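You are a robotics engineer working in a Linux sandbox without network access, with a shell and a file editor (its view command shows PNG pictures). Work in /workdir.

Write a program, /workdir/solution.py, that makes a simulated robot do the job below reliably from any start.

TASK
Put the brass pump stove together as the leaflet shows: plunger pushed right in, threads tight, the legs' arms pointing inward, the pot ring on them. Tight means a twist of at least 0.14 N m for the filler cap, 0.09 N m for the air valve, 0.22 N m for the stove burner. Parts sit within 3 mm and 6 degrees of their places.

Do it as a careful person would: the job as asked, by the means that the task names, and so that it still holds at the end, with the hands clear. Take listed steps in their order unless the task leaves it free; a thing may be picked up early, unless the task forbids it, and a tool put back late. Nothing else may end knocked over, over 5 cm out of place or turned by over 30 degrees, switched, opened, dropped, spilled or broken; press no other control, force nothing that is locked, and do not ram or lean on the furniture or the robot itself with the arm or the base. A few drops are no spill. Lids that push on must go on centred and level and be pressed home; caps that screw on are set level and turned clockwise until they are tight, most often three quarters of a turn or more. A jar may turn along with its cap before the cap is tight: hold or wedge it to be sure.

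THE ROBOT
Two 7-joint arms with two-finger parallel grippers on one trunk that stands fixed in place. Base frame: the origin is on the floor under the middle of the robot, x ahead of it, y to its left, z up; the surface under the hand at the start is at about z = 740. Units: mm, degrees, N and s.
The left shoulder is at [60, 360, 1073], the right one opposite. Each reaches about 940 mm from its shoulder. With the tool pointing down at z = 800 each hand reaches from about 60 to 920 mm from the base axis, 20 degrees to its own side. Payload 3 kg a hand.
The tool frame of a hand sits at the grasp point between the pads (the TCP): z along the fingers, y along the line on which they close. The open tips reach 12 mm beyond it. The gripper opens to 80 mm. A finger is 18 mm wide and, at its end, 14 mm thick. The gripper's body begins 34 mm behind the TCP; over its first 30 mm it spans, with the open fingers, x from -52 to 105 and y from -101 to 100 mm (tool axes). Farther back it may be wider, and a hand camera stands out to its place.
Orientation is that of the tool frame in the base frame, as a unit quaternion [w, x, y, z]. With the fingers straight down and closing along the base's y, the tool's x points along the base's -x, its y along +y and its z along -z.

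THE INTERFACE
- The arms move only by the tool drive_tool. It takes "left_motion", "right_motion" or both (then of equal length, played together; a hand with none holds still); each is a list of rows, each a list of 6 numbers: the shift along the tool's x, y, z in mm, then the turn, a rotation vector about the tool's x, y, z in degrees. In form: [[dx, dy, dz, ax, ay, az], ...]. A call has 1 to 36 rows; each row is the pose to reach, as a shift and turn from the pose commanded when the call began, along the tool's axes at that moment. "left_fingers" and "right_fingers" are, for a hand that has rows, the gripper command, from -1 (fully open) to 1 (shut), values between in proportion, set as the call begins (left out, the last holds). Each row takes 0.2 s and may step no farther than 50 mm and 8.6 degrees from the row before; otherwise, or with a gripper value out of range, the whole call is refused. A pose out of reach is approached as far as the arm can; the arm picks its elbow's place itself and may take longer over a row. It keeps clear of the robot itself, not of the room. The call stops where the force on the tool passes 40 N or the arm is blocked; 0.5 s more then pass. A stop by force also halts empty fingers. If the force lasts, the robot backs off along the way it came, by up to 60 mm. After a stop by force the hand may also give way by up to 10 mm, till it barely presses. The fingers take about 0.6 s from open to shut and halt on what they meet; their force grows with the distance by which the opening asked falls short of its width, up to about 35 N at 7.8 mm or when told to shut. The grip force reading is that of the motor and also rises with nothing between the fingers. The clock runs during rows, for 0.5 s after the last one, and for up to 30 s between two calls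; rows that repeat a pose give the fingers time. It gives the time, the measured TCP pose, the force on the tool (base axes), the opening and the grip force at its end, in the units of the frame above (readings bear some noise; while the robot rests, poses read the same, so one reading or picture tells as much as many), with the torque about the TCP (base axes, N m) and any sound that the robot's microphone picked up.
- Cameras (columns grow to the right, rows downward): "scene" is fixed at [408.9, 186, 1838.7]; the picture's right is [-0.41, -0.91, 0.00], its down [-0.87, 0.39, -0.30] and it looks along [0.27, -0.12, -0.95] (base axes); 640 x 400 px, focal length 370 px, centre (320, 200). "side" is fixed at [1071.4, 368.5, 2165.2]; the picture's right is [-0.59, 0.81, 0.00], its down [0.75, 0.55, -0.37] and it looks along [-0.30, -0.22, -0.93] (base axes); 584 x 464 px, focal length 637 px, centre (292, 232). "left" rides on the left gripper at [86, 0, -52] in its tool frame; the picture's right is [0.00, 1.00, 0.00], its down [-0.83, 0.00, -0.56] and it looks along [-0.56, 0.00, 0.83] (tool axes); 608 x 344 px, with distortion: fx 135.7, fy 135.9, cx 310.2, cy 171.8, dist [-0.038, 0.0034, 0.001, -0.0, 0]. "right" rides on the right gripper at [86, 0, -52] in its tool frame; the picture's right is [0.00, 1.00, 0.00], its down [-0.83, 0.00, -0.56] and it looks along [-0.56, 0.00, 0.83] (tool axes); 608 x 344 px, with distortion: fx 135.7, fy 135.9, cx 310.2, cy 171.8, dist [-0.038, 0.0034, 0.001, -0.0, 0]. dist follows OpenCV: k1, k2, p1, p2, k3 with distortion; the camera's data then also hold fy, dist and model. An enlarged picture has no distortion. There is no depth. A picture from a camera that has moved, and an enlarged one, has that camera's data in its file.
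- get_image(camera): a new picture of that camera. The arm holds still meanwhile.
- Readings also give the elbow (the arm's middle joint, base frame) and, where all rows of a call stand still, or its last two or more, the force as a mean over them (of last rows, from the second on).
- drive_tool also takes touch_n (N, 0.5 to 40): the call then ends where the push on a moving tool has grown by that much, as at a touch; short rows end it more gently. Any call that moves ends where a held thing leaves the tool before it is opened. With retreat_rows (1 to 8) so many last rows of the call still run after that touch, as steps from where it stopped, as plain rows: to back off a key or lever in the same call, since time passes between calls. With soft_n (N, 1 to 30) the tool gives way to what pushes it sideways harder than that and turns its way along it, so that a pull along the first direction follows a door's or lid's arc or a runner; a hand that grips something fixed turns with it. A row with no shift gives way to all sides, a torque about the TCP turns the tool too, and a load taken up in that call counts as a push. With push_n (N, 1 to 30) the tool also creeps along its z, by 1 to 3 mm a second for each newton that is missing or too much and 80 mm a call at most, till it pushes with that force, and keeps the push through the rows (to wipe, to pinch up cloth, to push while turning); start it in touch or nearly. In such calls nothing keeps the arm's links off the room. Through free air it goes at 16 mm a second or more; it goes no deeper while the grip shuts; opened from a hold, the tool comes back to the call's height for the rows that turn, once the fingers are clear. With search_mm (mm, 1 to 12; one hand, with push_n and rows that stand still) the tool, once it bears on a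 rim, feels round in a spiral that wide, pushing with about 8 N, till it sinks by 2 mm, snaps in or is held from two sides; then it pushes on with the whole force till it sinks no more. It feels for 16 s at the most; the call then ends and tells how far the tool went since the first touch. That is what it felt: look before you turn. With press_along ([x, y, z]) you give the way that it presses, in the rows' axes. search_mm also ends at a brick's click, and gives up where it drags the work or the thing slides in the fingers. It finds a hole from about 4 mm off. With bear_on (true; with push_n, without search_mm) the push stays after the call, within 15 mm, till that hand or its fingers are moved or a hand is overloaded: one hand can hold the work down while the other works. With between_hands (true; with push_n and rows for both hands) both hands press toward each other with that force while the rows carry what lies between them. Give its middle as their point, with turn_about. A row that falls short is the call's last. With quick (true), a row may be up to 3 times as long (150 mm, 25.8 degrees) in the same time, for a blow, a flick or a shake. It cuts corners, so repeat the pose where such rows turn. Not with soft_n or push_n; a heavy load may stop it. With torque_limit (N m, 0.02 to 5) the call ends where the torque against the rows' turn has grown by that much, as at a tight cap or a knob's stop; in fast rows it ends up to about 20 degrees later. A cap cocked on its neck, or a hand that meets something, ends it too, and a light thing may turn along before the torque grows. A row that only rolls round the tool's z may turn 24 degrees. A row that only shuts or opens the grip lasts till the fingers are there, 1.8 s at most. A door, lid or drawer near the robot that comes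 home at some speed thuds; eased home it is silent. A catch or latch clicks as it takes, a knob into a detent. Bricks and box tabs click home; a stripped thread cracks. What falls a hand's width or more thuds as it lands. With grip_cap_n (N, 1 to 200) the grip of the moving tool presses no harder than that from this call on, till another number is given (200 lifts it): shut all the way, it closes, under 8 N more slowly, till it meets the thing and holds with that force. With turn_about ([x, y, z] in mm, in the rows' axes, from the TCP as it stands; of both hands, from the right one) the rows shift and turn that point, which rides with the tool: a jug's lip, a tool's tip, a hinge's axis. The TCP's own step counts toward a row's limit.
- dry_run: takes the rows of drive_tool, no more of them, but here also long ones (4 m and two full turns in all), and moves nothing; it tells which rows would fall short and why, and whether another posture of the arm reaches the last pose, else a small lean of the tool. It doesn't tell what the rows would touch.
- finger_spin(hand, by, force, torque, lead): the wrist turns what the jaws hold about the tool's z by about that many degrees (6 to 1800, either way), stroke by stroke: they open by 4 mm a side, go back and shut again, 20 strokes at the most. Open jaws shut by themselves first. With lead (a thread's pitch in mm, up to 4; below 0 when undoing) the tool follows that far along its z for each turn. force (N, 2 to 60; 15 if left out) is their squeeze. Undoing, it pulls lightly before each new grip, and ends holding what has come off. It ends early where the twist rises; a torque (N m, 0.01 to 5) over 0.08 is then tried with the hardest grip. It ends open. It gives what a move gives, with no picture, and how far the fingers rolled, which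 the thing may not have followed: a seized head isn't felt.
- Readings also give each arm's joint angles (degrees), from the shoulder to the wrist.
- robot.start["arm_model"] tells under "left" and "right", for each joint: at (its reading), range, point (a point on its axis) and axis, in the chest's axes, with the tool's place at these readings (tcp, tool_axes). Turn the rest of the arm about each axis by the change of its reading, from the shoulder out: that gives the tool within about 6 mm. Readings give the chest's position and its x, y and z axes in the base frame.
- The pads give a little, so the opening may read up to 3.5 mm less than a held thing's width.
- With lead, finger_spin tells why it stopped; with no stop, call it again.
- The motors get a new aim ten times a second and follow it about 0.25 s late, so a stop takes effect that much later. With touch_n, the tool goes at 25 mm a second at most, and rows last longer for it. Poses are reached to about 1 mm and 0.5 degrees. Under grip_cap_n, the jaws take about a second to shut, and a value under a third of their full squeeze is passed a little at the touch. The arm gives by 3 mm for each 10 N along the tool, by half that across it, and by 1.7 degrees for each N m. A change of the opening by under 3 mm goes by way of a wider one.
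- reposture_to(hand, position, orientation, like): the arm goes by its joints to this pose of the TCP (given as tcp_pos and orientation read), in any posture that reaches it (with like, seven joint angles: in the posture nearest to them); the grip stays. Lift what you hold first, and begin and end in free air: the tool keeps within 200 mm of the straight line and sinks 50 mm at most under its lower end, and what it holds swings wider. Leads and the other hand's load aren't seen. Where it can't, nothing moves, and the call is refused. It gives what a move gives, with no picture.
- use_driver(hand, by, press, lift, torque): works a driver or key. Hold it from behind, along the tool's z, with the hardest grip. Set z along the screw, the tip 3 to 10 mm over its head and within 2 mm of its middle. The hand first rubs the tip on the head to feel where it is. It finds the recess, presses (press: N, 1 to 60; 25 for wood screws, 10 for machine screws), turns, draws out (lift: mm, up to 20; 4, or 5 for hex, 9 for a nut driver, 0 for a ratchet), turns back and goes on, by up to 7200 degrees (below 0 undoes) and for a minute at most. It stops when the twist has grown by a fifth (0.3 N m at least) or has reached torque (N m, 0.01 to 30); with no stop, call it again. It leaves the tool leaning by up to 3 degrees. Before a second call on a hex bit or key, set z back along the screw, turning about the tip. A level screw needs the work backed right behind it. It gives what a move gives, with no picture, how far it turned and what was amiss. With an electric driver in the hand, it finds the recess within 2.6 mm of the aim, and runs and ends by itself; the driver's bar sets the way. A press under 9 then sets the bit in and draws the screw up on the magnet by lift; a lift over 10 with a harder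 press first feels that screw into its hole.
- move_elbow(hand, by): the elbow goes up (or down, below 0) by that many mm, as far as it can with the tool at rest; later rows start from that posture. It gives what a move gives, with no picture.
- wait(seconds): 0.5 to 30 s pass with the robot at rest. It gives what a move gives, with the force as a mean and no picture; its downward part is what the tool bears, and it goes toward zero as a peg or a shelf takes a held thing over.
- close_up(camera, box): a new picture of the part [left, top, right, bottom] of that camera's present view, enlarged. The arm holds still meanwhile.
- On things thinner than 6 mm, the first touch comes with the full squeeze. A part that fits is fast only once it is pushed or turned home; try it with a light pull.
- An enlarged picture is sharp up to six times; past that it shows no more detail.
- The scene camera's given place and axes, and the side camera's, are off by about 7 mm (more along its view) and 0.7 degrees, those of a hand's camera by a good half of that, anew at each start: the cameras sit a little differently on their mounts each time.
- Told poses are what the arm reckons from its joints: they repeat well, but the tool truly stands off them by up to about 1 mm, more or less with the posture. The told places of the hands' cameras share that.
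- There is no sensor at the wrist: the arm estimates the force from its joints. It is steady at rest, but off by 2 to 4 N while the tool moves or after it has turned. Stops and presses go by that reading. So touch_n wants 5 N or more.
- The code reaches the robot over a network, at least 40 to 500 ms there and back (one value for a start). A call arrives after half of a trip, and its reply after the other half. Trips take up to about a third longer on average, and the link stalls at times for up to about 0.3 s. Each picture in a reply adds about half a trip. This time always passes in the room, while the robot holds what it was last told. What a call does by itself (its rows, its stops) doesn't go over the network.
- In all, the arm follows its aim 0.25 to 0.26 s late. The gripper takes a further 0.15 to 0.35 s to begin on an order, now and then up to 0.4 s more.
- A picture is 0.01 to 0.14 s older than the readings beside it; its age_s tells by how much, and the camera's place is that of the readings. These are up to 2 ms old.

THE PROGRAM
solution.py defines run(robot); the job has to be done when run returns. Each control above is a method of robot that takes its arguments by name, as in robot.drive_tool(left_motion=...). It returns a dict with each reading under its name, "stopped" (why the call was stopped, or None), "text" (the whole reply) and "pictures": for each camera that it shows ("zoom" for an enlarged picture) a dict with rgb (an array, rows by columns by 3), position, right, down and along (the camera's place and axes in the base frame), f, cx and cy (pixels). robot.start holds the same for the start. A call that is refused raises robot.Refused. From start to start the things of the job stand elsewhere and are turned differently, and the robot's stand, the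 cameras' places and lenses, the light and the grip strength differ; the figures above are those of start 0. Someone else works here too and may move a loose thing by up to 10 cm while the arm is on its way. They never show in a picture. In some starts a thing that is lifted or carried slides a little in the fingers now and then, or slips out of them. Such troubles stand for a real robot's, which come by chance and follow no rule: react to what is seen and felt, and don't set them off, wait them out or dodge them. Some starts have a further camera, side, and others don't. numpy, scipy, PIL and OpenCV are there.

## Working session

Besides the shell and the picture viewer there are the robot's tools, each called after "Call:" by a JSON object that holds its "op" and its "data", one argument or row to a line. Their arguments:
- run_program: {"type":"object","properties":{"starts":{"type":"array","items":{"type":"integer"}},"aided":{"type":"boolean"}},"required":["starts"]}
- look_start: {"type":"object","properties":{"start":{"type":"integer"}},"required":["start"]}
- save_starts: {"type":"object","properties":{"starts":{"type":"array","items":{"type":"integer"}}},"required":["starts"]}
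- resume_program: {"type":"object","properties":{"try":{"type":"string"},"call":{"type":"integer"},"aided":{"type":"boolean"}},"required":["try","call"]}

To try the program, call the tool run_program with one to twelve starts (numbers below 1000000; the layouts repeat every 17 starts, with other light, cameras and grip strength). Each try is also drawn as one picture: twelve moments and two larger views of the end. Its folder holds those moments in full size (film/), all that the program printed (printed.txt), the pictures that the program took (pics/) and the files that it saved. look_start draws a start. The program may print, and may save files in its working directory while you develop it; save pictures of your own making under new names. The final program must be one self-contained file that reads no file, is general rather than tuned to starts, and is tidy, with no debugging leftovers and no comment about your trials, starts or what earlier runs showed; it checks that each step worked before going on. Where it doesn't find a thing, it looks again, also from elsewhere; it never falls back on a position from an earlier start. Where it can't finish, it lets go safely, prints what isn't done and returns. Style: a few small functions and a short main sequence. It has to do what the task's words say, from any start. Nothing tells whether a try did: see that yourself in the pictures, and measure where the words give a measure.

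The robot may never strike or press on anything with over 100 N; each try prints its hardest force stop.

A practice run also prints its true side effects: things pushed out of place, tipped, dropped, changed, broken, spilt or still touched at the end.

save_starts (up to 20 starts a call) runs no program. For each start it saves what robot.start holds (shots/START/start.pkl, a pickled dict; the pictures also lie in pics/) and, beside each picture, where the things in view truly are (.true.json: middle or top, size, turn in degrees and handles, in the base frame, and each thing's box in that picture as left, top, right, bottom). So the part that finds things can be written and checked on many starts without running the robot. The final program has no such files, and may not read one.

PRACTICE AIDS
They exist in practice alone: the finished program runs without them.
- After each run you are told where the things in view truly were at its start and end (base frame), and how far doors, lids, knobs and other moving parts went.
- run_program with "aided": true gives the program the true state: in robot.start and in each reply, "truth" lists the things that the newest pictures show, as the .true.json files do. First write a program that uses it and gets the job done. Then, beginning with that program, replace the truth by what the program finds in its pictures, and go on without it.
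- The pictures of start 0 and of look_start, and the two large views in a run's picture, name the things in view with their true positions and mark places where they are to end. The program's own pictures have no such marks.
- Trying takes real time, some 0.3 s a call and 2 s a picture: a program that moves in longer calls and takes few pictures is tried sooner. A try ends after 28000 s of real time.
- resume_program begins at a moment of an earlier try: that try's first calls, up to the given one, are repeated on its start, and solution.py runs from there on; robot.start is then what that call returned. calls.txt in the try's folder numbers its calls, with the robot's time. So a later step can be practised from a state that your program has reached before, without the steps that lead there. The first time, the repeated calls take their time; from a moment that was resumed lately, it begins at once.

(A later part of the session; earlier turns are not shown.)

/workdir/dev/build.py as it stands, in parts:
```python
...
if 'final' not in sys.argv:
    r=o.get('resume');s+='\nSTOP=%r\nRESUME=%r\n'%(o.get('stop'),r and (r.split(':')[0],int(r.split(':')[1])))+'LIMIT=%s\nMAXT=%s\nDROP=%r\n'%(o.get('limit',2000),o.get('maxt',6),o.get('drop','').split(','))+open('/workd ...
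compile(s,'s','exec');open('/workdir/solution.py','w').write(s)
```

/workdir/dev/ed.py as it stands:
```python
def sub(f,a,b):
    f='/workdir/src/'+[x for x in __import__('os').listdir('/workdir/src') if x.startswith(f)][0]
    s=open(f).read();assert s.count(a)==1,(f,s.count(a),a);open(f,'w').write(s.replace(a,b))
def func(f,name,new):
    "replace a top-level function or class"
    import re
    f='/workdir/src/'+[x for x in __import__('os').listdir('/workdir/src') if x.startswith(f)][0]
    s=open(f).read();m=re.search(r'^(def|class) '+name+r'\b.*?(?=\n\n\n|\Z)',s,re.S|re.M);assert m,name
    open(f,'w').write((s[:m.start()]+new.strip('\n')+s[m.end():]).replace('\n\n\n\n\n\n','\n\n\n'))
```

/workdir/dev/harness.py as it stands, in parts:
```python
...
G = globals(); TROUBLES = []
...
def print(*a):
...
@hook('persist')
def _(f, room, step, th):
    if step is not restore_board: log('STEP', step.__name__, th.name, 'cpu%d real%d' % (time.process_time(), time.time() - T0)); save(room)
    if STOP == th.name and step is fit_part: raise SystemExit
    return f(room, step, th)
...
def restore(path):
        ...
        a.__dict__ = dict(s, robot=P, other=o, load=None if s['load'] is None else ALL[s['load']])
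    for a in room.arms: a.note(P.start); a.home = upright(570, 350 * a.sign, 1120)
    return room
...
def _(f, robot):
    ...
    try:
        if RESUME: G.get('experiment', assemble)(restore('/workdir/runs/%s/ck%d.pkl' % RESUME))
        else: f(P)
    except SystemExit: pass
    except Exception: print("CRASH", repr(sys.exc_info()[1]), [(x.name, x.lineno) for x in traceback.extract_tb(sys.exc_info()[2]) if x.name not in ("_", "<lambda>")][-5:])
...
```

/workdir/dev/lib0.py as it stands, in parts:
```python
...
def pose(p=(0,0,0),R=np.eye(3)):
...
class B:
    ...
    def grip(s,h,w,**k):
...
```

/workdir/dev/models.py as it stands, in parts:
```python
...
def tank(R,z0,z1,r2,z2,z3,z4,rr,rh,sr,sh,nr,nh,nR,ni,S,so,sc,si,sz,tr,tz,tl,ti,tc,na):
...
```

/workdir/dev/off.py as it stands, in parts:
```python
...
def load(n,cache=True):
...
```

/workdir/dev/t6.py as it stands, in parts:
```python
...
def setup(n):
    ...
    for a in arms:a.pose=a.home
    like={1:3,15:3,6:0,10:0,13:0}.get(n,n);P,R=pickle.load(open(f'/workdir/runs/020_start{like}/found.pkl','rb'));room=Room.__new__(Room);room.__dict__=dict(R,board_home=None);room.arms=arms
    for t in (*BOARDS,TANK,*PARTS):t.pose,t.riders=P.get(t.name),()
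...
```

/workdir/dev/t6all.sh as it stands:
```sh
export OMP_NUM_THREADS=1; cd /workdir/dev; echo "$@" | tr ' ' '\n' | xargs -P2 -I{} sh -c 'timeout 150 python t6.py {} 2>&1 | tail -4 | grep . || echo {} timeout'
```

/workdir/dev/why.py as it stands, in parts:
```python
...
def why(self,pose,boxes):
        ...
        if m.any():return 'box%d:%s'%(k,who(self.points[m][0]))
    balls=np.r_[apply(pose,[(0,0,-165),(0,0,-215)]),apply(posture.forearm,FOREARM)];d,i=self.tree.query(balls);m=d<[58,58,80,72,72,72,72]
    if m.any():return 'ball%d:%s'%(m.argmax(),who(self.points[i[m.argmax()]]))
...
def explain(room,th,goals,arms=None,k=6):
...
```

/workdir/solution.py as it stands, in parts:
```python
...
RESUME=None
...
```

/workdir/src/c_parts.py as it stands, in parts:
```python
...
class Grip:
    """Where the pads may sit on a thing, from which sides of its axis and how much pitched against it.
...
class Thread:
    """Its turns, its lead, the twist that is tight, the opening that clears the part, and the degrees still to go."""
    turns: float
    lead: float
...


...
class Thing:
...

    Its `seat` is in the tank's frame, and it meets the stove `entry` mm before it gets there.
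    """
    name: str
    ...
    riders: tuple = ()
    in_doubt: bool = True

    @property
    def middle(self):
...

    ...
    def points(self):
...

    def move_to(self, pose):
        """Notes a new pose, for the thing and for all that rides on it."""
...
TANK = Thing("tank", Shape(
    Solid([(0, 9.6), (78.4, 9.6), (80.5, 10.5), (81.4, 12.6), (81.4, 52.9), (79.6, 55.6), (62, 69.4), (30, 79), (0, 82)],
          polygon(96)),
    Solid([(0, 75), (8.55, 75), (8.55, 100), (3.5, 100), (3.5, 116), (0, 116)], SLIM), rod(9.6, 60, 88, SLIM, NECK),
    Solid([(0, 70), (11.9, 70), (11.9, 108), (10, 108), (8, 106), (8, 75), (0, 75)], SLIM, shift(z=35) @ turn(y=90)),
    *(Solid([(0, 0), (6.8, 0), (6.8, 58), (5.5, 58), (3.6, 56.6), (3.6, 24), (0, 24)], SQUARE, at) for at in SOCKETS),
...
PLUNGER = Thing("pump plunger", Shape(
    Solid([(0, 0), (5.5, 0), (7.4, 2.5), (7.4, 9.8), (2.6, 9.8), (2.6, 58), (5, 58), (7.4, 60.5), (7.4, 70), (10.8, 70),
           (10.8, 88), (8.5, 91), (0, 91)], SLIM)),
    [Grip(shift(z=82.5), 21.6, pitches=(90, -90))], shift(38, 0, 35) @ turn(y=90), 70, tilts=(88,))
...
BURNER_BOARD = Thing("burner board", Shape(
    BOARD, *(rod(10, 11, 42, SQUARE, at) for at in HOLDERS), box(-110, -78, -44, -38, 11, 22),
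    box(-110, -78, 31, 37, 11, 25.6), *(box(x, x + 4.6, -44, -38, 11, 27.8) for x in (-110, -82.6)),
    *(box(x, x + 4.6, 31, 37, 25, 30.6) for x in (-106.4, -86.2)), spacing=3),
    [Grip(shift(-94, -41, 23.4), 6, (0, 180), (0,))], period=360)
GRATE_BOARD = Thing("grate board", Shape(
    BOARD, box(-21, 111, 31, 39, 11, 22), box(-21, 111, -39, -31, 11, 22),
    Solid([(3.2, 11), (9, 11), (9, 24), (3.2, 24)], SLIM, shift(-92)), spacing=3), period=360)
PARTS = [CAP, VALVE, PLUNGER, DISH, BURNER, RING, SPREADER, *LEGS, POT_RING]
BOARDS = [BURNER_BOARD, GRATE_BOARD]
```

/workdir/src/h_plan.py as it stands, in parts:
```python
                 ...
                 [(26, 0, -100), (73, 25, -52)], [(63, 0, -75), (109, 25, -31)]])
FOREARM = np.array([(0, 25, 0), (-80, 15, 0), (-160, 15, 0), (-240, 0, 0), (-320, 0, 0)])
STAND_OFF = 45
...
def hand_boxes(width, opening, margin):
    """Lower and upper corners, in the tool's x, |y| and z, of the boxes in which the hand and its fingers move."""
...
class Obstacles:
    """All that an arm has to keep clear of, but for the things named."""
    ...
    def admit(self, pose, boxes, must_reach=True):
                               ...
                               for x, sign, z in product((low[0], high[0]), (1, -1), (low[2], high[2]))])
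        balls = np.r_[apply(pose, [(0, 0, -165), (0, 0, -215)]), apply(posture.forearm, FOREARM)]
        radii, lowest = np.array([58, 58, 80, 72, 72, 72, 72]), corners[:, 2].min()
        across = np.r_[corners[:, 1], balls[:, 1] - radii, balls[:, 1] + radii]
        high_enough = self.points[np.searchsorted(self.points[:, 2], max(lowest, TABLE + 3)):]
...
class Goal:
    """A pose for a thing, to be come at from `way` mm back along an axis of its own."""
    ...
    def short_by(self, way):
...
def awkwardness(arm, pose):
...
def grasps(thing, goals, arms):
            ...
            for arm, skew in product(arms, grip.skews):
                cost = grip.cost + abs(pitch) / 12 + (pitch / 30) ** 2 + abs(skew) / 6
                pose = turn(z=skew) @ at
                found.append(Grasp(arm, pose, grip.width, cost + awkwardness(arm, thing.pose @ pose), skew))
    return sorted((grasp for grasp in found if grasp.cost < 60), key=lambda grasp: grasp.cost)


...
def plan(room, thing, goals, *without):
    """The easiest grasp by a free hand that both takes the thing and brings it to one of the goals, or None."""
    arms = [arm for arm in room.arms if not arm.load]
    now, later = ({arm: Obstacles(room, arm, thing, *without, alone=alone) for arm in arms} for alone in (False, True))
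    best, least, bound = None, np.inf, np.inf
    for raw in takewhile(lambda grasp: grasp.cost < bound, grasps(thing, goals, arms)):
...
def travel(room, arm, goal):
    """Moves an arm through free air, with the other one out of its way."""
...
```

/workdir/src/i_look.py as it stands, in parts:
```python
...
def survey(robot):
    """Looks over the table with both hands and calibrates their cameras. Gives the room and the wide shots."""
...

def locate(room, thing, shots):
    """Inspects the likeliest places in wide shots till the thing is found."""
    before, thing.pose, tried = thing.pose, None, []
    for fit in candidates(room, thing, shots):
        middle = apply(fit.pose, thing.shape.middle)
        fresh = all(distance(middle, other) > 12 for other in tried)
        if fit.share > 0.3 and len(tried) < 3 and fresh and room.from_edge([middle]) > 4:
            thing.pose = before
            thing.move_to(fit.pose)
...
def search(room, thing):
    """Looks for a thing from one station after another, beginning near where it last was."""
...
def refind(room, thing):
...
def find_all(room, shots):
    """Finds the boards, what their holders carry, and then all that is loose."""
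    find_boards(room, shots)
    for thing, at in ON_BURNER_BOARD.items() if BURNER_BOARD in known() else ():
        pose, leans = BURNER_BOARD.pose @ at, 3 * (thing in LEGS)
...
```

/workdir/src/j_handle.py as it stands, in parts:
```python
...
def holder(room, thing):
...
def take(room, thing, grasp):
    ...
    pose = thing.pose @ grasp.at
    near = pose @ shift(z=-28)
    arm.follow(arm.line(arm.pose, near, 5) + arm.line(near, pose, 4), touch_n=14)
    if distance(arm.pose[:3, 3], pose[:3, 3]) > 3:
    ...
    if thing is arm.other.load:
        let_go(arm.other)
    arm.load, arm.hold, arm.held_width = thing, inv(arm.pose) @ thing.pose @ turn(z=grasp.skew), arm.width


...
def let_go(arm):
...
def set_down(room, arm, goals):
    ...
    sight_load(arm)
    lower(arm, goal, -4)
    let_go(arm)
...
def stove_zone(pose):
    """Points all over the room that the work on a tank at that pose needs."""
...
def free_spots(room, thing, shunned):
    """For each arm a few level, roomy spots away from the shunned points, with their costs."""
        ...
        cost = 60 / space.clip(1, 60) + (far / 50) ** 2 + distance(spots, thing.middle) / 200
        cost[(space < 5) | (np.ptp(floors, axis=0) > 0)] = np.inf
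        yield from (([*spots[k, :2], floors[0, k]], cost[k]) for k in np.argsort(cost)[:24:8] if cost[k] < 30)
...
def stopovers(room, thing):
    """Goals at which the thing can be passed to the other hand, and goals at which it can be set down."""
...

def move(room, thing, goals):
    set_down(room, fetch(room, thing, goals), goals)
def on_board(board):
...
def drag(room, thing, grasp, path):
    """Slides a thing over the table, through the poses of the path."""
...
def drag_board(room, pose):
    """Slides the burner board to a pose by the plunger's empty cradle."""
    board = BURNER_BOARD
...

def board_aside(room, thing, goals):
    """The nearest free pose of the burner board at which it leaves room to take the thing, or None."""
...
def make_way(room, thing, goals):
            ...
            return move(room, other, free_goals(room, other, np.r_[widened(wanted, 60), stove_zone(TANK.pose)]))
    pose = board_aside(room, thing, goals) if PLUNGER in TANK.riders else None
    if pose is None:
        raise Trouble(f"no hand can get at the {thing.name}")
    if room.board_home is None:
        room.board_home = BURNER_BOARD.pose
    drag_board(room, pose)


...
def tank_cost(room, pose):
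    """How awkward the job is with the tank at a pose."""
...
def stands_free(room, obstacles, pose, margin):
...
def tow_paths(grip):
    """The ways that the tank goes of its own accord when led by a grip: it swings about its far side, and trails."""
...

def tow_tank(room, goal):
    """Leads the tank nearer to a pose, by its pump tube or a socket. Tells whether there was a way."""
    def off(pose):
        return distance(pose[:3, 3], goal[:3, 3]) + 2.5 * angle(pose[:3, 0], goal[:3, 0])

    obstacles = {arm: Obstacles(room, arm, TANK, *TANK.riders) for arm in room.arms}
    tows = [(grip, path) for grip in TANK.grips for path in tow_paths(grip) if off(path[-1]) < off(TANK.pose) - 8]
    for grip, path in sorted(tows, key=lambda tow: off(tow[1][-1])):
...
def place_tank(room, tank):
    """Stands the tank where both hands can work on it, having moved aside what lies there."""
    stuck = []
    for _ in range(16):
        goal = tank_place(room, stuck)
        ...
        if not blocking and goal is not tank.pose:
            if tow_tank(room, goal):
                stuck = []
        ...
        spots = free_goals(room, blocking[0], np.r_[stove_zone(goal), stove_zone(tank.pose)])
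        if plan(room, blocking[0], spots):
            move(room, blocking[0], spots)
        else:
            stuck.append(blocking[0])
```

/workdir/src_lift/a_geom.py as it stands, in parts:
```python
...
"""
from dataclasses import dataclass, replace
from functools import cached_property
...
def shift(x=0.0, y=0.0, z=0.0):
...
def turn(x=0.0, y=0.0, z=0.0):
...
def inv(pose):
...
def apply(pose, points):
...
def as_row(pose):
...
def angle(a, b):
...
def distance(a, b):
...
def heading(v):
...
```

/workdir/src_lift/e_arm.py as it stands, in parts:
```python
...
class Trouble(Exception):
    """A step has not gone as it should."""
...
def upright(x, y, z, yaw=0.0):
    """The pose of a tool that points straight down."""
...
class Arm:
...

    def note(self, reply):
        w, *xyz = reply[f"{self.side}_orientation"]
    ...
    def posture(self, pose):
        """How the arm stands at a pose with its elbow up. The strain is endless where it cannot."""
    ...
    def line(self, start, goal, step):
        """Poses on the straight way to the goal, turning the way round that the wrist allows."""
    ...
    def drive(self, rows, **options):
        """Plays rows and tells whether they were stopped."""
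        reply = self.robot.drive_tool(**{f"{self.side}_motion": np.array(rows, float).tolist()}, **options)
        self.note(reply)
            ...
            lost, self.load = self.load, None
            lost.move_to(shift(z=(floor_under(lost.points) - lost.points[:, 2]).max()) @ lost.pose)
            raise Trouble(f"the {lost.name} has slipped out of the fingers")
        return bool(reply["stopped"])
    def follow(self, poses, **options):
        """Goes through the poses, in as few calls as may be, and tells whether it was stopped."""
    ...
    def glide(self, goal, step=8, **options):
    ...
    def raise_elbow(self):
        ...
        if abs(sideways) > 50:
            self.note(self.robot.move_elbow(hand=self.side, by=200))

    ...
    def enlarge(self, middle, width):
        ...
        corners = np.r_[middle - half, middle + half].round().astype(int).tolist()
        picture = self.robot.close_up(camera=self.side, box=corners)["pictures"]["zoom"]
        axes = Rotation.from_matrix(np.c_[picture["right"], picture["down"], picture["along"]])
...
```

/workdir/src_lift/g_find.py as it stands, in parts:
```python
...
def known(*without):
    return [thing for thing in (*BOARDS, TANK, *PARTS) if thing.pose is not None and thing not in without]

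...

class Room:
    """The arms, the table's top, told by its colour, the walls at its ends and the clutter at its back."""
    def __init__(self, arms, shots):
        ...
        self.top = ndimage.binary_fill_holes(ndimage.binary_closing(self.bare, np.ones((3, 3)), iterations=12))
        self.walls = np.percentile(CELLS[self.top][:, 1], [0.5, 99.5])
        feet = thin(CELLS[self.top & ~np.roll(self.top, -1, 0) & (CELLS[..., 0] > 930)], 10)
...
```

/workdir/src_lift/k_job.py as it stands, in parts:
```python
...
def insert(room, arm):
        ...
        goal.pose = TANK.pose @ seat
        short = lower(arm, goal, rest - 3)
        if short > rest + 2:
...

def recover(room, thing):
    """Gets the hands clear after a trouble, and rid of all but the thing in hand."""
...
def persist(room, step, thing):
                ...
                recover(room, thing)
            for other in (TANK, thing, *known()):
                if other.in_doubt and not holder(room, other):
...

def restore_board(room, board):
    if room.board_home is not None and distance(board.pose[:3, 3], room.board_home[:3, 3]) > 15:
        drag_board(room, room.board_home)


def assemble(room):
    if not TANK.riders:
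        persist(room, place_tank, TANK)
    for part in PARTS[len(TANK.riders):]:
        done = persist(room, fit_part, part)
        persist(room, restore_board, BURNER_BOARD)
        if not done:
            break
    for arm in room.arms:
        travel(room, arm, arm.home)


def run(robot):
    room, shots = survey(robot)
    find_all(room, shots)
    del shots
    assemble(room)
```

```bash
cd /workdir && python - <<'E'
import sys; sys.path.insert(0,'dev')
from ed import *
sub('h','FOREARM = np.array([(0, 25, 0), (-80, 15, 0), (-160, 15, 0), (-240, 0, 0), (-320, 0, 0)])',
 'WRIST = np.array([(0, 0, -165, 58), (0, 0, -215, 58)])\nFOREARM = np.array([(0, 0, 0, 70), (0, -75, 0, 75), (-80, -65, 0, 68), (-160, -40, 0, 70), (-240, 0, 0, 72),\n                    (-320, 0, 0, 72)])')
sub('h','''        balls = np.r_[apply(pose, [(0, 0, -165), (0, 0, -215)]), apply(posture.forearm, FOREARM)]
        radii, lowest = np.array([58, 58, 80, 72, 72, 72, 72]), corners[:, 2].min()
''','''        balls = np.r_[apply(pose, WRIST[:, :3]), apply(posture.forearm, FOREARM[:, :3])]
        radii, lowest = np.r_[WRIST[:, 3], FOREARM[:, 3]], corners[:, 2].min()
''')
sub('g','np.percentile(CELLS[self.top][:, 1], [0.5, 99.5])','np.percentile(CELLS[self.top][:, 1], [0.5, 99.5]) + [-12, 12]')
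func('j','lower','''
def lower(arm, goal, rest=0):
    """Moves the load toward the goal, past light touches, till it bears. Tells how many mm it stays short of it."""
    near, short = goal.short_by(goal.way) @ inv(arm.hold), goal.way
    arm.follow(arm.line(arm.pose, near, 5) + [near], touch_n=15)
    for _ in range(4):
        before, here = short, arm.pose
        end = shift(*goal.pose[:3, :3] @ goal.axis * (rest - 3 - short)) @ here
        touched = arm.follow([here] + arm.line(here, end, 1.5), touch_n=7)
        short = (inv(goal.pose) @ arm.load.pose)[:3, 3] @ goal.axis
        if not touched or short < rest + 1 or short > before - 1.5:
            break
    return short
''')
sub('j','lower(arm, goal, -4)','lower(arm, goal)')
sub('k','lower(arm, goal, rest - 3)','lower(arm, goal, rest)')
E
grep -n "commanded pose" -r runs/034_start11/*.txt | head -2; grep -rn "give way\|commanded pose is" runs/0[01]*/printed.txt | head -5 | cut -c1-400
```

```text
runs/034_start11/log.txt:58:#258 454s    stop stopped in row 7 (left hand): the arm was blocked; the commanded pose is no
runs/034_start11/log.txt:64:#275 491s    stop stopped in row 7 (left hand): the arm was blocked; the commanded pose is no
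runs/005_start12/printed.txt:8:move right [ 544. -400.  890.] stopped in row 1 (right hand): the arm was blocked (forearm on something outside); the commanded pose is now the measured one [89.6 -0.9 67. ]
runs/005_start12/printed.txt:9:move right [ 550. -400. 1050.] stopped in row 2 (right hand): the arm was blocked (forearm on something outside); the commanded pose is now the measured one [  5.4   0.  -62.3]
runs/005_start12/printed.txt:10:move right [ 450. -450. 1050.] stopped in row 2 (right hand): the arm was blocked (forearm on something outside); the commanded pose is now the measured one [ 87.9 -45.6 -96. ]
runs/005_start12/printed.txt:11:move left [587. 156. 918.] stopped in row 2 (left hand): the arm was blocked; the commanded pose is now the measured one [-91.9   0.9 -30.4]
runs/005_start12/printed.txt:12:move left [ 550.  156. 1050.] stopped in row 2 (left hand): the arm was blocked; the commanded pose is now the measured one [-166.1    1.2 -143.8]
```

```bash
cd /workdir && python - <<'E'
import sys; sys.path.insert(0,'dev')
from ed import *
func('j','lower','''
def lower(arm, goal, rest=0):
    """Moves the load toward the goal, past light touches, till it bears. Tells how many mm it stays short of it."""
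    start, short = goal.short_by(goal.way) @ inv(arm.hold), goal.way
    arm.glide(start, 5, touch_n=15)
    for _ in range(4):
        end = start @ shift(*(rest - 3 - short) * arm.hold[:3, :3] @ goal.axis)
        touched = arm.follow([start, start] + arm.line(start, end, 1.5), touch_n=7)
        start, before, short = arm.pose, short, (inv(goal.pose) @ arm.load.pose)[:3, 3] @ goal.axis
        if not (touched and rest + 1 < short < before - 1.5):
            break
    return short
''')
sub('c','''    in_doubt: bool = True

''','''    misses: tuple = ()
    in_doubt: bool = True

''')
sub('c','''    Its `seat` is in the tank's frame, and it meets the stove `entry` mm before it gets there.
''','''    Its `seat` is in the tank's frame. It meets the stove `entry` mm before it gets there, and has `play` mm there.
    The `misses` are the tool's poses at which taking it has failed.
''')
sub('c','''    """Its turns, its lead, the twist that is tight, the opening that clears the part, and the degrees still to go."""
''','''    """Its turns and lead, the twist that is tight, the opening that clears the part, and how far it has got."""
''')
sub('c','''BOARDS = [BURNER_BOARD, GRATE_BOARD]
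''','''BOARDS = [BURNER_BOARD, GRATE_BOARD]
THINGS = [*BOARDS, TANK, *PARTS]
''')
sub('g','for thing in (*BOARDS, TANK, *PARTS) if','for thing in THINGS if')
sub('h','''                cost = grip.cost + abs(pitch) / 12 + (pitch / 30) ** 2 + abs(skew) / 6
                pose = turn(z=skew) @ at
''','''                pose = turn(z=skew) @ at
                failures = sum(np.abs(as_row(inv(miss) @ thing.pose @ pose)).max() < 20 for miss in thing.misses)
                cost = grip.cost + abs(pitch) / 12 + (pitch / 30) ** 2 + abs(skew) / 6 + 3 * failures ** 2
''')
sub('j','''    near = pose @ shift(z=-28)
''','''    near, thing.misses = pose @ shift(z=-28), (*thing.misses, pose)
''')
sub('j','''        let_go(arm.other)
    arm.load, arm.hold,''','''        let_go(arm.other)
    thing.misses = ()
    arm.load, arm.hold,''')
sub('i','''    find_boards(room, shots)
''','''    for thing in THINGS:
        thing.pose, thing.riders, thing.misses, thing.in_doubt = None, (), (), True
    find_boards(room, shots)
''')
sub('j','''def move(room, thing, goals):''','''def put_away(room, arm):
    """Lowers the load onto a free spot till it touches, however it hangs in the hand, and lets go."""
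    thing, hover = arm.load, shift(z=2 * arm.load.shape.radius + 20)
    places = [(cost, upright(x, y, z + 13)) for (x, y, z), cost in free_spots(room, thing, stove_zone(TANK.pose))]
    if not places:
        raise Trouble(f"there is no free spot for the {thing.name}")
    _, pose = min(places, key=lambda place: place[0] + awkwardness(arm, hover @ place[1]))
    travel(room, arm, hover @ pose)
    arm.glide(pose, 3, touch_n=7)
    let_go(arm)
    thing.move_to(fallen(thing))


def move(room, thing, goals):''')
sub('e','''            lost.move_to(shift(z=(floor_under(lost.points) - lost.points[:, 2]).max()) @ lost.pose)
''','''            lost.move_to(fallen(lost))
''')
sub('g','''class Room:''','''def fallen(thing):
    """The pose of a thing, let straight down onto what lies under it."""
    return shift(z=(floor_under(thing.points) - thing.points[:, 2]).max()) @ thing.pose


class Room:''')
s=open('src/k_job.py').read()
s=s[:s.index('def recover(')]+'''def restore_board(room, board):
    if room.board_home is not None and distance(board.pose[:3, 3], room.board_home[:3, 3]) > 15:
        drag_board(room, room.board_home)


# ---------------------------------------------------------------- the whole job


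def free_hands(room, kept=None):
    """Draws the hands back from whatever they were at, and gets them rid of all but the thing to be kept."""
    for arm in sorted(room.arms, key=lambda arm: bool(arm.load)):
        if arm.load in PARTS and arm.load is not kept:
            put_away(room, arm)
        elif arm.load in PARTS:
            travel(room, arm, arm.home)
        elif distance(arm.pose[:3, 3], arm.home[:3, 3]) > 20:
            let_go(arm)


def persist(room, step, thing):
    """Tries a step on a thing, looking afresh after each trouble. Tells whether it has worked in the end."""
    for attempt in range(7):
        try:
            if attempt:
                TANK.in_doubt = thing.in_doubt = True
                free_hands(room, thing if attempt % 3 else None)
            for other in THINGS[::-1]:
                if other.in_doubt and not holder(room, other):
                    refind(room, other)
            step(room, thing)
            return True
        except Trouble as trouble:
            print(f"Trouble: {trouble}.")
    return False


def withdraw(room):
    """Sets down what is still held, parks the arms and tells what is not done."""
    for arm in room.arms * 2:
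        with suppress(Trouble):
            free_hands(room)
            travel(room, arm, arm.home)
    for part in PARTS:
        if part not in TANK.riders:
            print(f"Not done: the {part.name} is not in its place.")
        elif part.thread and not part.thread.felt_tight:
            print(f"Not done: the {part.name} is screwed down, but was not felt to be tight.")


def run(robot):
    room, shots = survey(robot)
    find_all(room, shots)
    persist(room, place_tank, TANK)
    for part in PARTS:
        done = persist(room, fit_part, part)
        if room.board_home is not None:
            persist(room, restore_board, BURNER_BOARD)
        if not done:
            break
    withdraw(room)
'''
open('src/k_job.py','w').write(s)
func('k','restore_board','''
def restore_board(room, board):
    """Slides the burner board back to where it stood."""
    drag_board(room, room.board_home)
    if np.abs(as_row(inv(room.board_home) @ board.pose)).max() > 15:
        raise Trouble(f"the {board.name} is not back in its place")
    room.board_home = None
''')
sub('a','from dataclasses','from contextlib import suppress\nfrom dataclasses')
sub('e','''    def note(self, reply):''','''    def ask(self, control, **arguments):
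        try:
            return control(**arguments)
        except self.robot.Refused as refusal:
            raise Trouble(f"the robot refused: {refusal}") from refusal

    def note(self, reply):''')
sub('e','self.robot.drive_tool(**{f"{self.side}_motion": np.array(rows, float).tolist()}, **options)','self.ask(self.robot.drive_tool, **{f"{self.side}_motion": np.array(rows, float).tolist()}, **options)')
sub('e','self.robot.move_elbow(hand=self.side, by=200)','self.ask(self.robot.move_elbow, hand=self.side, by=200)')
sub('e','self.robot.close_up(camera=self.side, box=corners)','self.ask(self.robot.close_up, camera=self.side, box=corners)')
E
```

```text
(no output)
```

```bash
cd /workdir && python - <<'E'
import sys; sys.path.insert(0,'dev')
from ed import *
sub('k','for other in THINGS[::-1]:','for other in (TANK, thing, *known()):')
sub('i','''            locate(room, thing, shots)


def track''','''            locate(room, thing, shots)
    for thing in THINGS:
        if thing.pose is None:
            with suppress(Trouble):
                search(room, thing)


def track''')
s=open('dev/harness.py').read()
s=s.replace("""        if RESUME: G.get('experiment', assemble)(restore('/workdir/runs/%s/ck%d.pkl' % RESUME))
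        else: f(P)""","""        if RESUME:
            room = restore('/workdir/runs/%s/ck%d.pkl' % RESUME); G['survey'] = lambda r: (room, []); G['find_all'] = lambda *a: None
        G['experiment'](room) if 'experiment' in G else f(P)""")
s=s.replace("""def _(f, room, step, th):
    if step is not""","""def _(f, room, step, th):
    if th in TANK.riders or step is place_tank and RESUME and RESUME[1] > 100: return True
    if step is not""")
s=s.replace("""    for a in room.arms: a.note(P.start)""","""    for t in TANK.riders:
        if t.thread: t.thread.felt_tight = True
    for a in room.arms: a.note(P.start)""")
open('dev/harness.py','w').write(s)
s=open('dev/t6.py').read()
s=s.replace("room.__dict__=dict(R,board_home=None)","room.__dict__=dict(R,board_home=None,walls=R['walls']+[-12,12])")
open('dev/t6.py','w').write(s)
E
sed -i 's/timeout 150/timeout 280/' dev/t6all.sh; sh dev/t6all.sh 034_start11:200 11 2 4 9 14 15 12
```

```text
  File "/workdir/src/k_job.py", line 10, in seat_error
    off = inv(TANK.pose @ part.seat) @ part.pose
          ~~~~~~~~~~~~~~~~~~~~~~~~~~~^~~~~~~~~~~
ValueError: matmul: Input operand 1 does not have enough dimensions (has 0, gufunc core with signature (n?,k),(k,m?)->(n?,m?) requires 1)
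   Not done: the leg 1 is not in its place. 
   Not done: the leg 2 is not in its place. 
   Not done: the leg 3 is not in its place. 
   Not done: the pot ring is not in its place.
4 cpu29 sim745 tank:L tank:R tank:L cap:L valv:L^23>^24 plun:R dish:L burn:R^35>^35 ring:R spre:L^25>^5 1:R^7>^5 2:R^7>^6 3:R^7>^5 pot:L>
2 cpu66 sim951 burn:R>(736,-484,-45) tank:L^12 tank:R tank:R tank:L cap:L pot:L>(752,492,90) valv:L^29>^29 plun:R dish:L burn:R ring:R boar:R (725,-401) spre:R^29>^29(624,-244,-135) spre:R boar:R (755,-311) 1:R^13>^12 2:R^7>^5 3:R^13>^11 pot:L>
   Not done: the leg 1 is not in its place. 
   Not done: the leg 2 is not in its place. 
   Not done: the leg 3 is not in its place. 
   Not done: the pot ring is not in its place.
9 cpu58 sim842 dish:L>(768,444,45) tank:R tank:L tank:R tank:R cap:L valv:L plun:R dish:L burn:R^4>^78 ring:R spre:R>^90 spre:L^89 1:R^7>^6 2:R^7>^6 3:R^7>^5 pot:L>
15 cpu45 sim856 cap:L>(704,316,45) tank:L tank:L tank:L tank:L cap:L valv:L plun:R dish:L burn:L ring:R boar:R (745,-230) spre:R^29>^29(656,-404,45) spre:R^18>^17 boar:R (745,-200) 1:R^13>^11 2:R^7>^5 3:R^7>^5 pot:L>
12 cpu105 sim837 burn:L>^90 burn:R^78>^24(640,-532,90) dish:L>(720,556,180) tank:L^12 tank:R tank:L tank:L cap:L valv:L plun:R dish:L burn:R^23>^23 ring:R spre:R 1:R^7>^6 2:R^7>^6 3:R^7>^5 pot:L^8>
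```

```bash
cd /workdir && sed -i "s/off.print=lambda \*a:O.append('\\\\n   '+str(a\[0\]))/off.print=lambda *a:0/" dev/t6.py && sh dev/t6all.sh 11 14
```

```text
11 cpu9 sim219 tank:L tank:R cap:L TROUBLE no hand can get at the air valve
14 cpu21 sim483 tank:L tank:R tank:L tank:L cap:L^7>^24 valv:L plun:R dish:L TROUBLE the burner board cannot be taken hold of boar:R (748,-266)
```

```bash
cd /workdir && sed -i 's/balls=np.r_\[apply(pose,\[(0,0,-165),(0,0,-215)\]),apply(posture.forearm,FOREARM)\];d,i=self.tree.query(balls);m=d<\[58,58,80,72,72,72,72\]/balls=np.r_[apply(pose,WRIST[:,:3]),apply(posture.forearm,FOREARM[:,:3])];d,i=self.tree.query(balls);m=d<np.r_[WRIST[:,3],FOREARM[:,3]]/' dev/why.py && cat > dev/q3.py <<'E'
from why import *
import off
n=sys.argv[1];r,room=setup(n)
off.survey=lambda r:(room,[]);off.find_all=lambda room,s:0;off.print=lambda *a:0
class Stop(Exception):pass
def once(room,step,th):
    try:step(room,th);return True
    except Trouble as e:
        print(O,e,TANK.pose[:2,3],heading(TANK.pose[:3,0]))
        if 'board' in str(e):explain(room,BURNER_BOARD,[Goal(LAST[0],0)]);print(LAST[0][:2,3],BURNER_BOARD.pose[:2,3])
        else:explain(room,th,seat_goals(th),k=14)
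        raise Stop
LAST=[0];f=off.drag_board
def g(room,p):LAST[0]=p;return f(room,p)
off.drag_board=g
off.persist=once
try:run(r)
except Stop:pass
E
cd dev; (OMP_NUM_THREADS=1 python q3.py 11 &  OMP_NUM_THREADS=1 python q3.py 14; wait) | cut -c1-250
```

```text
['tank:L', 'tank:R', 'cap:L', '>'] no hand can get at the air valve [661.16  46.64] -83.48167717279978
air valve 39
   l 10.4 [  7. -29.  14.] {0: 'box7:tank', 1: 'box7:tank', 2: 'box7:tank'}
   l 11.0 [   7.  -29. -166.] {0: 'ball3:tank', 1: 'ball3:tank', 4: 'ball3:tank'}
   l 11.4 [  3. -30.   6.] {0: 'box7:tank', 1: 'box7:tank', 2: 'box7:tank'}
   l 12.1 [   3.  -30. -174.] {0: 'ball3:ring', 1: 'ball3:ring', 4: 'ball3:ring'}
   l 12.1 [  9. -35.  14.] {0: 'box7:tank', 1: 'box7:tank', 2: 'box7:tank'}
   l 12.5 [   9.  -35. -166.] {0: 'ball3:ring', 1: 'ball3:ring', 2: 'ball3:ring'}
   l 12.5 [ -1. -30.  -2.] {0: 'box7:tank', 1: 'box7:tank', 2: 'box7:tank'}
   l 12.5 [ -4. -24. -10.] {0: 'box7:tank', 1: 'box7:tank', 2: 'box7:tank'}
   l 13.4 [ -1. -30. 178.] {0: 'ball3:ring', 1: 'ball3:ring', 4: 'ball3:ring'}
   l 13.5 [ -5. -30. -10.] {0: 'box7:tank', 1: 'box7:tank', 2: 'box7:tank'}
   l 13.6 [  4. -36.   6.] {0: 'box7:tank', 1: 'box7:tank', 2: 'box7:tank'}
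   l 13.7 [ -7. -23. -18.] {0: 'ball3:tank'}
   l 13.7 [ 13. -33.  22.] {0: 'box7:tank', 1: 'box7:tank', 2: 'box7:tank'}
   l 13.8 [  13.  -33. -158.] {0: 'ball3:tank', 1: 'ball3:tank', 2: 'ball3:tank'}
['tank:L', 'tank:R', 'tank:L', 'tank:L', 'cap:L^7', '>^24', 'valv:L', '>', 'plun:R', '>', 'dish:L', '>'] the burner board cannot be taken hold of [677.67  -3.93] -91.65451807753448
burner board 2
   r 0.7 [-0.  0.  1.] {'0 table/wall': 1}
   r 3.5 [  -0.    0. -179.] {'0 table/wall': 1}
[ 748.15 -416.18] [ 748.15 -266.18]
```

```bash
cd /workdir && python - <<'E'
import sys; sys.path.insert(0,'dev')
from ed import *
func('j','board_aside','''
def would_free(room, thing, goals, other, pose):
    """The grasp for the thing if the other one stood at that pose, or None."""
    stood = other.pose
    other.move_to(pose)
    grasp = plan(room, thing, sum(stopovers(room, thing), goals))
    other.move_to(stood)
    return grasp


def board_aside(room, thing, goals):
    """Slides the burner board to a free place nearby where it leaves room to take the thing. Tells whether it could."""
    board = BURNER_BOARD
    board.riders = on_board(board)
    others = cKDTree(np.concatenate([other.points for other in known(board, *board.riders)]))
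    slack, found = min(others.query(board.points)[0].min() - 4, 10), []
    for way in sorted(product(range(-60, 1, 30), range(-180, 181, 30), [0]), key=np.linalg.norm)[1:]:
        swept = np.concatenate([board.points + share * np.array(way) for share in (0.3, 0.6, 1)])
        pose = shift(*way) @ board.pose
        if (len(found) < 3 and others.query(swept)[0].min() > slack and room.from_edge(swept).min() > 10
                and plan(room, board, [Goal(pose, 0)]) and (grasp := would_free(room, thing, goals, board, pose))):
            found.append((grasp.cost, pose))
    board.riders = ()
    if found:
        room.board_home = board.pose if room.board_home is None else room.board_home
        drag_board(room, min(found, key=lambda pair: pair[0])[1])
    return bool(found)


def tank_aside(room, thing, goals):
    """Tows the tank to where it leaves room to take the thing. Tells whether it could."""
    def cost(pose):
        gained = distance(pose[:3, 3], thing.middle) - distance(TANK.pose[:3, 3], thing.middle)
        return tank_cost(room, pose) - min(gained, 60) / 20

    return (plan(room, thing, sum(stopovers(room, thing), goals), TANK, *TANK.riders)
            and tow_tank(room, cost, 60, lambda pose: would_free(room, thing, goals, TANK, pose)))
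''')
sub('j','''    pose = board_aside(room, thing, goals) if PLUNGER in TANK.riders else None
    if pose is None:
        raise Trouble(f"no hand can get at the {thing.name}")
    if room.board_home is None:
        room.board_home = BURNER_BOARD.pose
    drag_board(room, pose)
''','''    if not (PLUNGER in TANK.riders and board_aside(room, thing, goals) or tank_aside(room, thing, goals)):
        raise Trouble(f"no hand can get at the {thing.name}")
''')
func('j','tow_tank','''
def tow_tank(room, cost, limit, helps=lambda pose: True):
    """Leads the tank by its pump tube or a socket to the cheapest pose that helps. Tells whether there was a way."""
    obstacles = {arm: Obstacles(room, arm, TANK, *TANK.riders) for arm in room.arms}
    tows = [(grip, path) for grip in TANK.grips for path in tow_paths(grip) if len(path) > 1 and cost(path[-1]) < limit]
    for grip, path in sorted(tows, key=lambda tow: cost(tow[1][-1])):
        free = all(stands_free(room, obstacles[room.arms[0]], path[k], min(2 * k, 14)) for k in range(len(path))[:0:-2])
        grasp = free and plan(room, replace(TANK, grips=[grip]), [Goal(path[-1], 0)], TANK)
        if (grasp and all(obstacles[grasp.arm].admit(pose @ grasp.at, hand_boxes(0, grip.width, 6)) for pose in path)
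                and helps(path[-1])):
            drag(room, TANK, grasp, path)
            return True
    return False
''')
sub('j','''    stuck = []
    for _ in range(16):''','''    def off(pose):
        return distance(pose[:3, 3], goal[:3, 3]) + 2.5 * angle(pose[:3, 0], goal[:3, 0])

    stuck = []
    for _ in range(16):''')
sub('j','if tow_tank(room, goal):','if tow_tank(room, off, off(tank.pose) - 8):')
sub('h','''    now, later = ({arm: Obstacles(room, arm, thing, *without, alone=alone) for arm in arms} for alone in (False, True))
''','''    now = {arm: Obstacles(room, arm, thing, *without) for arm in arms}
    later = {arm: Obstacles(room, arm, thing, *thing.riders, *without, alone=True) for arm in arms}
''')
sub('j','''        cost[(space < 5)''','''        cost += (150 - np.abs(spots[:, 1:2] - room.walls).min(1)).clip(0) / 30
        cost[(space < 5)''')
E
sh dev/t6all.sh 11 14
```

```text
14 cpu23 sim452 tank:L tank:R tank:L tank:L cap:L^7>^24 valv:L plun:R dish:L TROUBLE no hand can get at the burner
11 cpu36 sim589 tank:L tank:R cap:L tank:R valv:L^29>^29 plun:R dish:L burn:R^5>^6 ring:R TROUBLE no hand can get at the flame spreader
```

```bash
cd /workdir && python - <<'E'
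import sys; sys.path.insert(0,'dev')
from ed import *
sub('c','[Grip(shift(-94, -41, 23.4), 6, (0, 180), (0,))]','[Grip(shift(-94, y, 23.4), 6, (0, 180), (0,)) for y in (-41, 34)]')
sub('j',"by the plunger's empty cradle","by one of the plunger's empty cradles")
E
sh dev/t6all.sh 11 14 2 15 1 3 5 6
```

```text
14 cpu47 sim842 tank:L tank:R tank:L tank:L cap:L^7>^24 valv:L plun:R dish:L boar:R (748,-416) burn:R^35>^35 boar:R (748,-266) ring:R spre:R^6>^88 spre:L^89 1:R^7>^5 2:R^7>^5 3:R^7>^5 pot:L>
11 cpu50 sim826 tank:L tank:R cap:L tank:R valv:L^29>^29 plun:R dish:L burn:R^5>^6 ring:R boar:R (744,-431) spre:R^35>^35(624,-276,-135) spre:R boar:R (744,-251) 1:R^8>^6 2:R^8>^5 3:R^8>^6 pot:L^7>
15 cpu51 sim861 cap:L>(704,316,45) tank:L tank:L tank:L tank:L cap:L valv:L plun:R dish:L burn:L ring:R boar:R (715,-260) spre:R^29>^29(640,-436,45) spre:R^36!>^35 boar:R (745,-200) 1:R^13>^11 2:R^7>^5 3:R^7>^5 pot:L>
2 cpu66 sim918 burn:R>(736,-484,-45) tank:L^12 tank:R tank:R tank:L cap:L pot:L>(752,492,90) valv:L^29>^29 plun:R dish:L burn:R ring:R boar:R (755,-431) spre:R^17>^18 boar:R (755,-311) 1:R^13>^12 2:R^7>^5 3:R^13>^11 pot:L>
3 cpu21 sim734 tank:L tank:L tank:R cap:L^13!>^36 valv:L plun:R dish:L burn:R ring:R spre:R 1:R^13>^11 2:R^13>^11 3:R^7>^6 pot:L>
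1 cpu42 sim733 tank:L tank:R cap:L valv:L burn:R>(768,-372,90) plun:R dish:L burn:R ring:R spre:R^23>^23 1:R^13>^11 2:R^13>^11 3:R^13>^11 pot:L>
6 cpu16 sim665 tank:L cap:L valv:L plun:R dish:L burn:R ring:R spre:R 1:R^7>^5 2:R^7>^5 3:R^7>^5 pot:L>
5 cpu41 sim781 burn:L^42>^30(640,460,-45) spre:R>(704,-468,-45) tank:R tank:R cap:L valv:L^5>^6 plun:R dish:L^8>^24 burn:L ring:R spre:R 1:R^7>^5 2:R^7>^6 3:R^7>^6 pot:L>
```

```bash
cd /workdir && sh dev/t6all.sh 0 7 8 10 13 16 12 9
```

```text
7 cpu61 sim730 burn:R>(704,-468,-45) spre:L>(656,204,0) tank:R cap:L^27>^6 valv:L plun:R>^14 dish:L burn:R ring:R spre:L 1:R^7>^6 2:R^7>^5 3:R^7>^5 pot:L>
0 cpu108 sim863 burn:L>(656,156,0) dish:R>(688,-484,-45) tank:R^11 tank:R tank:R^12 tank:R^11 valv:L^11>^11(752,156,45) tank:L cap:L^17>^12 valv:L plun:R>^15 dish:R burn:L ring:R spre:R 1:R^7>^5 2:R^7>^5 3:R^7>^6 pot:L>
8 cpu62 sim720 burn:R>(688,-420,-45) tank:R^11 cap:L^32 valv:L plun:R dish:L burn:R ring:R spre:L 1:R^7>^6 2:R^7>^5 3:R pot:L>
10 cpu20 sim677 tank:L cap:L valv:L plun:R dish:L burn:R ring:R spre:R^5>^5 1:R^7>^5 2:R^7>^5 3:R^7>^5 pot:L>
16 cpu42 sim826 tank:R tank:L tank:R tank:L cap:L^5>^90 cap:R^89 valv:R burn:R>(656,-500,0) plun:R dish:L burn:R ring:R spre:R! 1:R^13>^11 2:R^7>^5 3:R^7>^5 pot:L>
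13 cpu62 sim466 cap:L^5>^5 valv:L^11>^11 burn:L^22!>^84 plun:R dish:L^11>^11 burn:R>^90 burn:L^72>^18 TROUBLE there is no room to turn the burner
9 cpu73 sim842 dish:L>(768,444,45) tank:R tank:L tank:R tank:R cap:L valv:L plun:R dish:L burn:R^4>^78 ring:R spre:R>^90 spre:L^89 1:R^7>^6 2:R^7>^6 3:R^7>^5 pot:L>
12 cpu100 sim827 burn:L>^90 burn:R^89>(624,-484,135) dish:L>(784,444,90) tank:L^12 tank:R tank:L tank:L cap:L valv:L plun:R dish:L burn:R ring:R spre:R 1:R^7>^6 2:R^7>^6 3:R^7>^5 pot:L^8>
```

```bash
cd /workdir && python - <<'E'
import sys; sys.path.insert(0,'dev')
from ed import *
sub('k','''    persist(room, place_tank, TANK)
    for part in PARTS:
        done = persist''','''    for part in PARTS:
        if TANK.in_doubt or tank_cost(room, TANK.pose) > 2:
            persist(room, place_tank, TANK)
        done = persist''')
s=open('dev/harness.py').read()
s=s.replace("if th in TANK.riders or step is place_tank and RESUME and RESUME[1] > 100: return True","if th in TANK.riders: return True")
open('dev/harness.py','w').write(s)
E
sh dev/t6all.sh 13 11; python - <<'E'
import json,glob
for f in glob.glob('/workdir/shots/13/pics/*scene*.true.json'):
    j=json.load(open(f))
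    for t in (j if isinstance(j,list) else j['things']):print(t['name'],t['centre'],t['yaw'],t['tilt'])
E
```

```text
11 cpu85 sim826 tank:L tank:R cap:L tank:R valv:L^29>^29 plun:R dish:L burn:R^5>^6 ring:R boar:R (744,-431) spre:R^35>^35(624,-276,-135) spre:R boar:R (744,-251) 1:R^8>^6 2:R^8>^5 3:R^8>^6 pot:L^7>
13 cpu153 sim834 cap:L^5>^5 valv:L^11>^11 burn:L^22!>^84 plun:R tank:L tank:L dish:L burn:R>^89 burn:L^89 tank:L ring:R spre:R^5>^5 1:R^7>^5 2:R^7>^5 3:R^7>^5 pot:L>
brass stove tank [806.0, 6.0, 798.0] -147.0 0
pump plunger [651.0, -306.0, 773.0] -180.0 90
spirit dish [702.0, 460.0, 746.0] 62.0 0
flame ring [730.0, -300.0, 761.0] -90.0 0
flame spreader [771.0, -453.0, 748.0] -163.0 0
stove leg [824.0, -280.0, 838.0] 0.0 2
stove leg [824.0, -340.0, 838.0] 0.0 2
stove leg [824.0, -400.0, 838.0] 0.0 2
pot ring [810.0, 280.0, 768.0] -90.0 0
filler cap [590.0, 301.0, 751.0] -175.0 0
air valve [574.0, 232.0, 754.0] -136.0 0
stove burner [689.0, -42.0, 760.0] 141.0 73
burner board [745.0, -300.0, 761.0] -90.0 0
grate board [765.0, 280.0, 752.0] -90.0 0
```

```bash
cd /workdir && python - <<'E'
import sys; sys.path.insert(0,'dev')
from ed import *
sub('j','''        if plan(room, blocking[0], spots):
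            move(room, blocking[0], spots)
        else:
            stuck.append(blocking[0])''','''        if plan(room, blocking[0], spots) or tank_aside(room, blocking[0], spots):
            move(room, blocking[0], spots)
        else:
            stuck.append(blocking[0])''')
E
sh dev/t6all.sh 13 0; python dev/build.py
```

```text
13 cpu103 sim825 tank:R^11 burn:L^22!>^84 burn:R tank:L tank:R cap:L valv:L plun:R dish:L burn:R^5>^90 burn:L^89 ring:R spre:R^5>^5 1:R^7>^6 2:R^7>^5 3:R^7>^6 pot:L>
0 cpu119 sim863 burn:L>(656,156,0) dish:R>(688,-484,-45) tank:R^11 tank:R tank:R^12 tank:R^11 valv:L^11>^11(752,156,45) tank:L cap:L^17>^12 valv:L plun:R>^15 dish:R burn:L ring:R spre:R 1:R^7>^5 2:R^7>^5 3:R^7>^6 pot:L>
```

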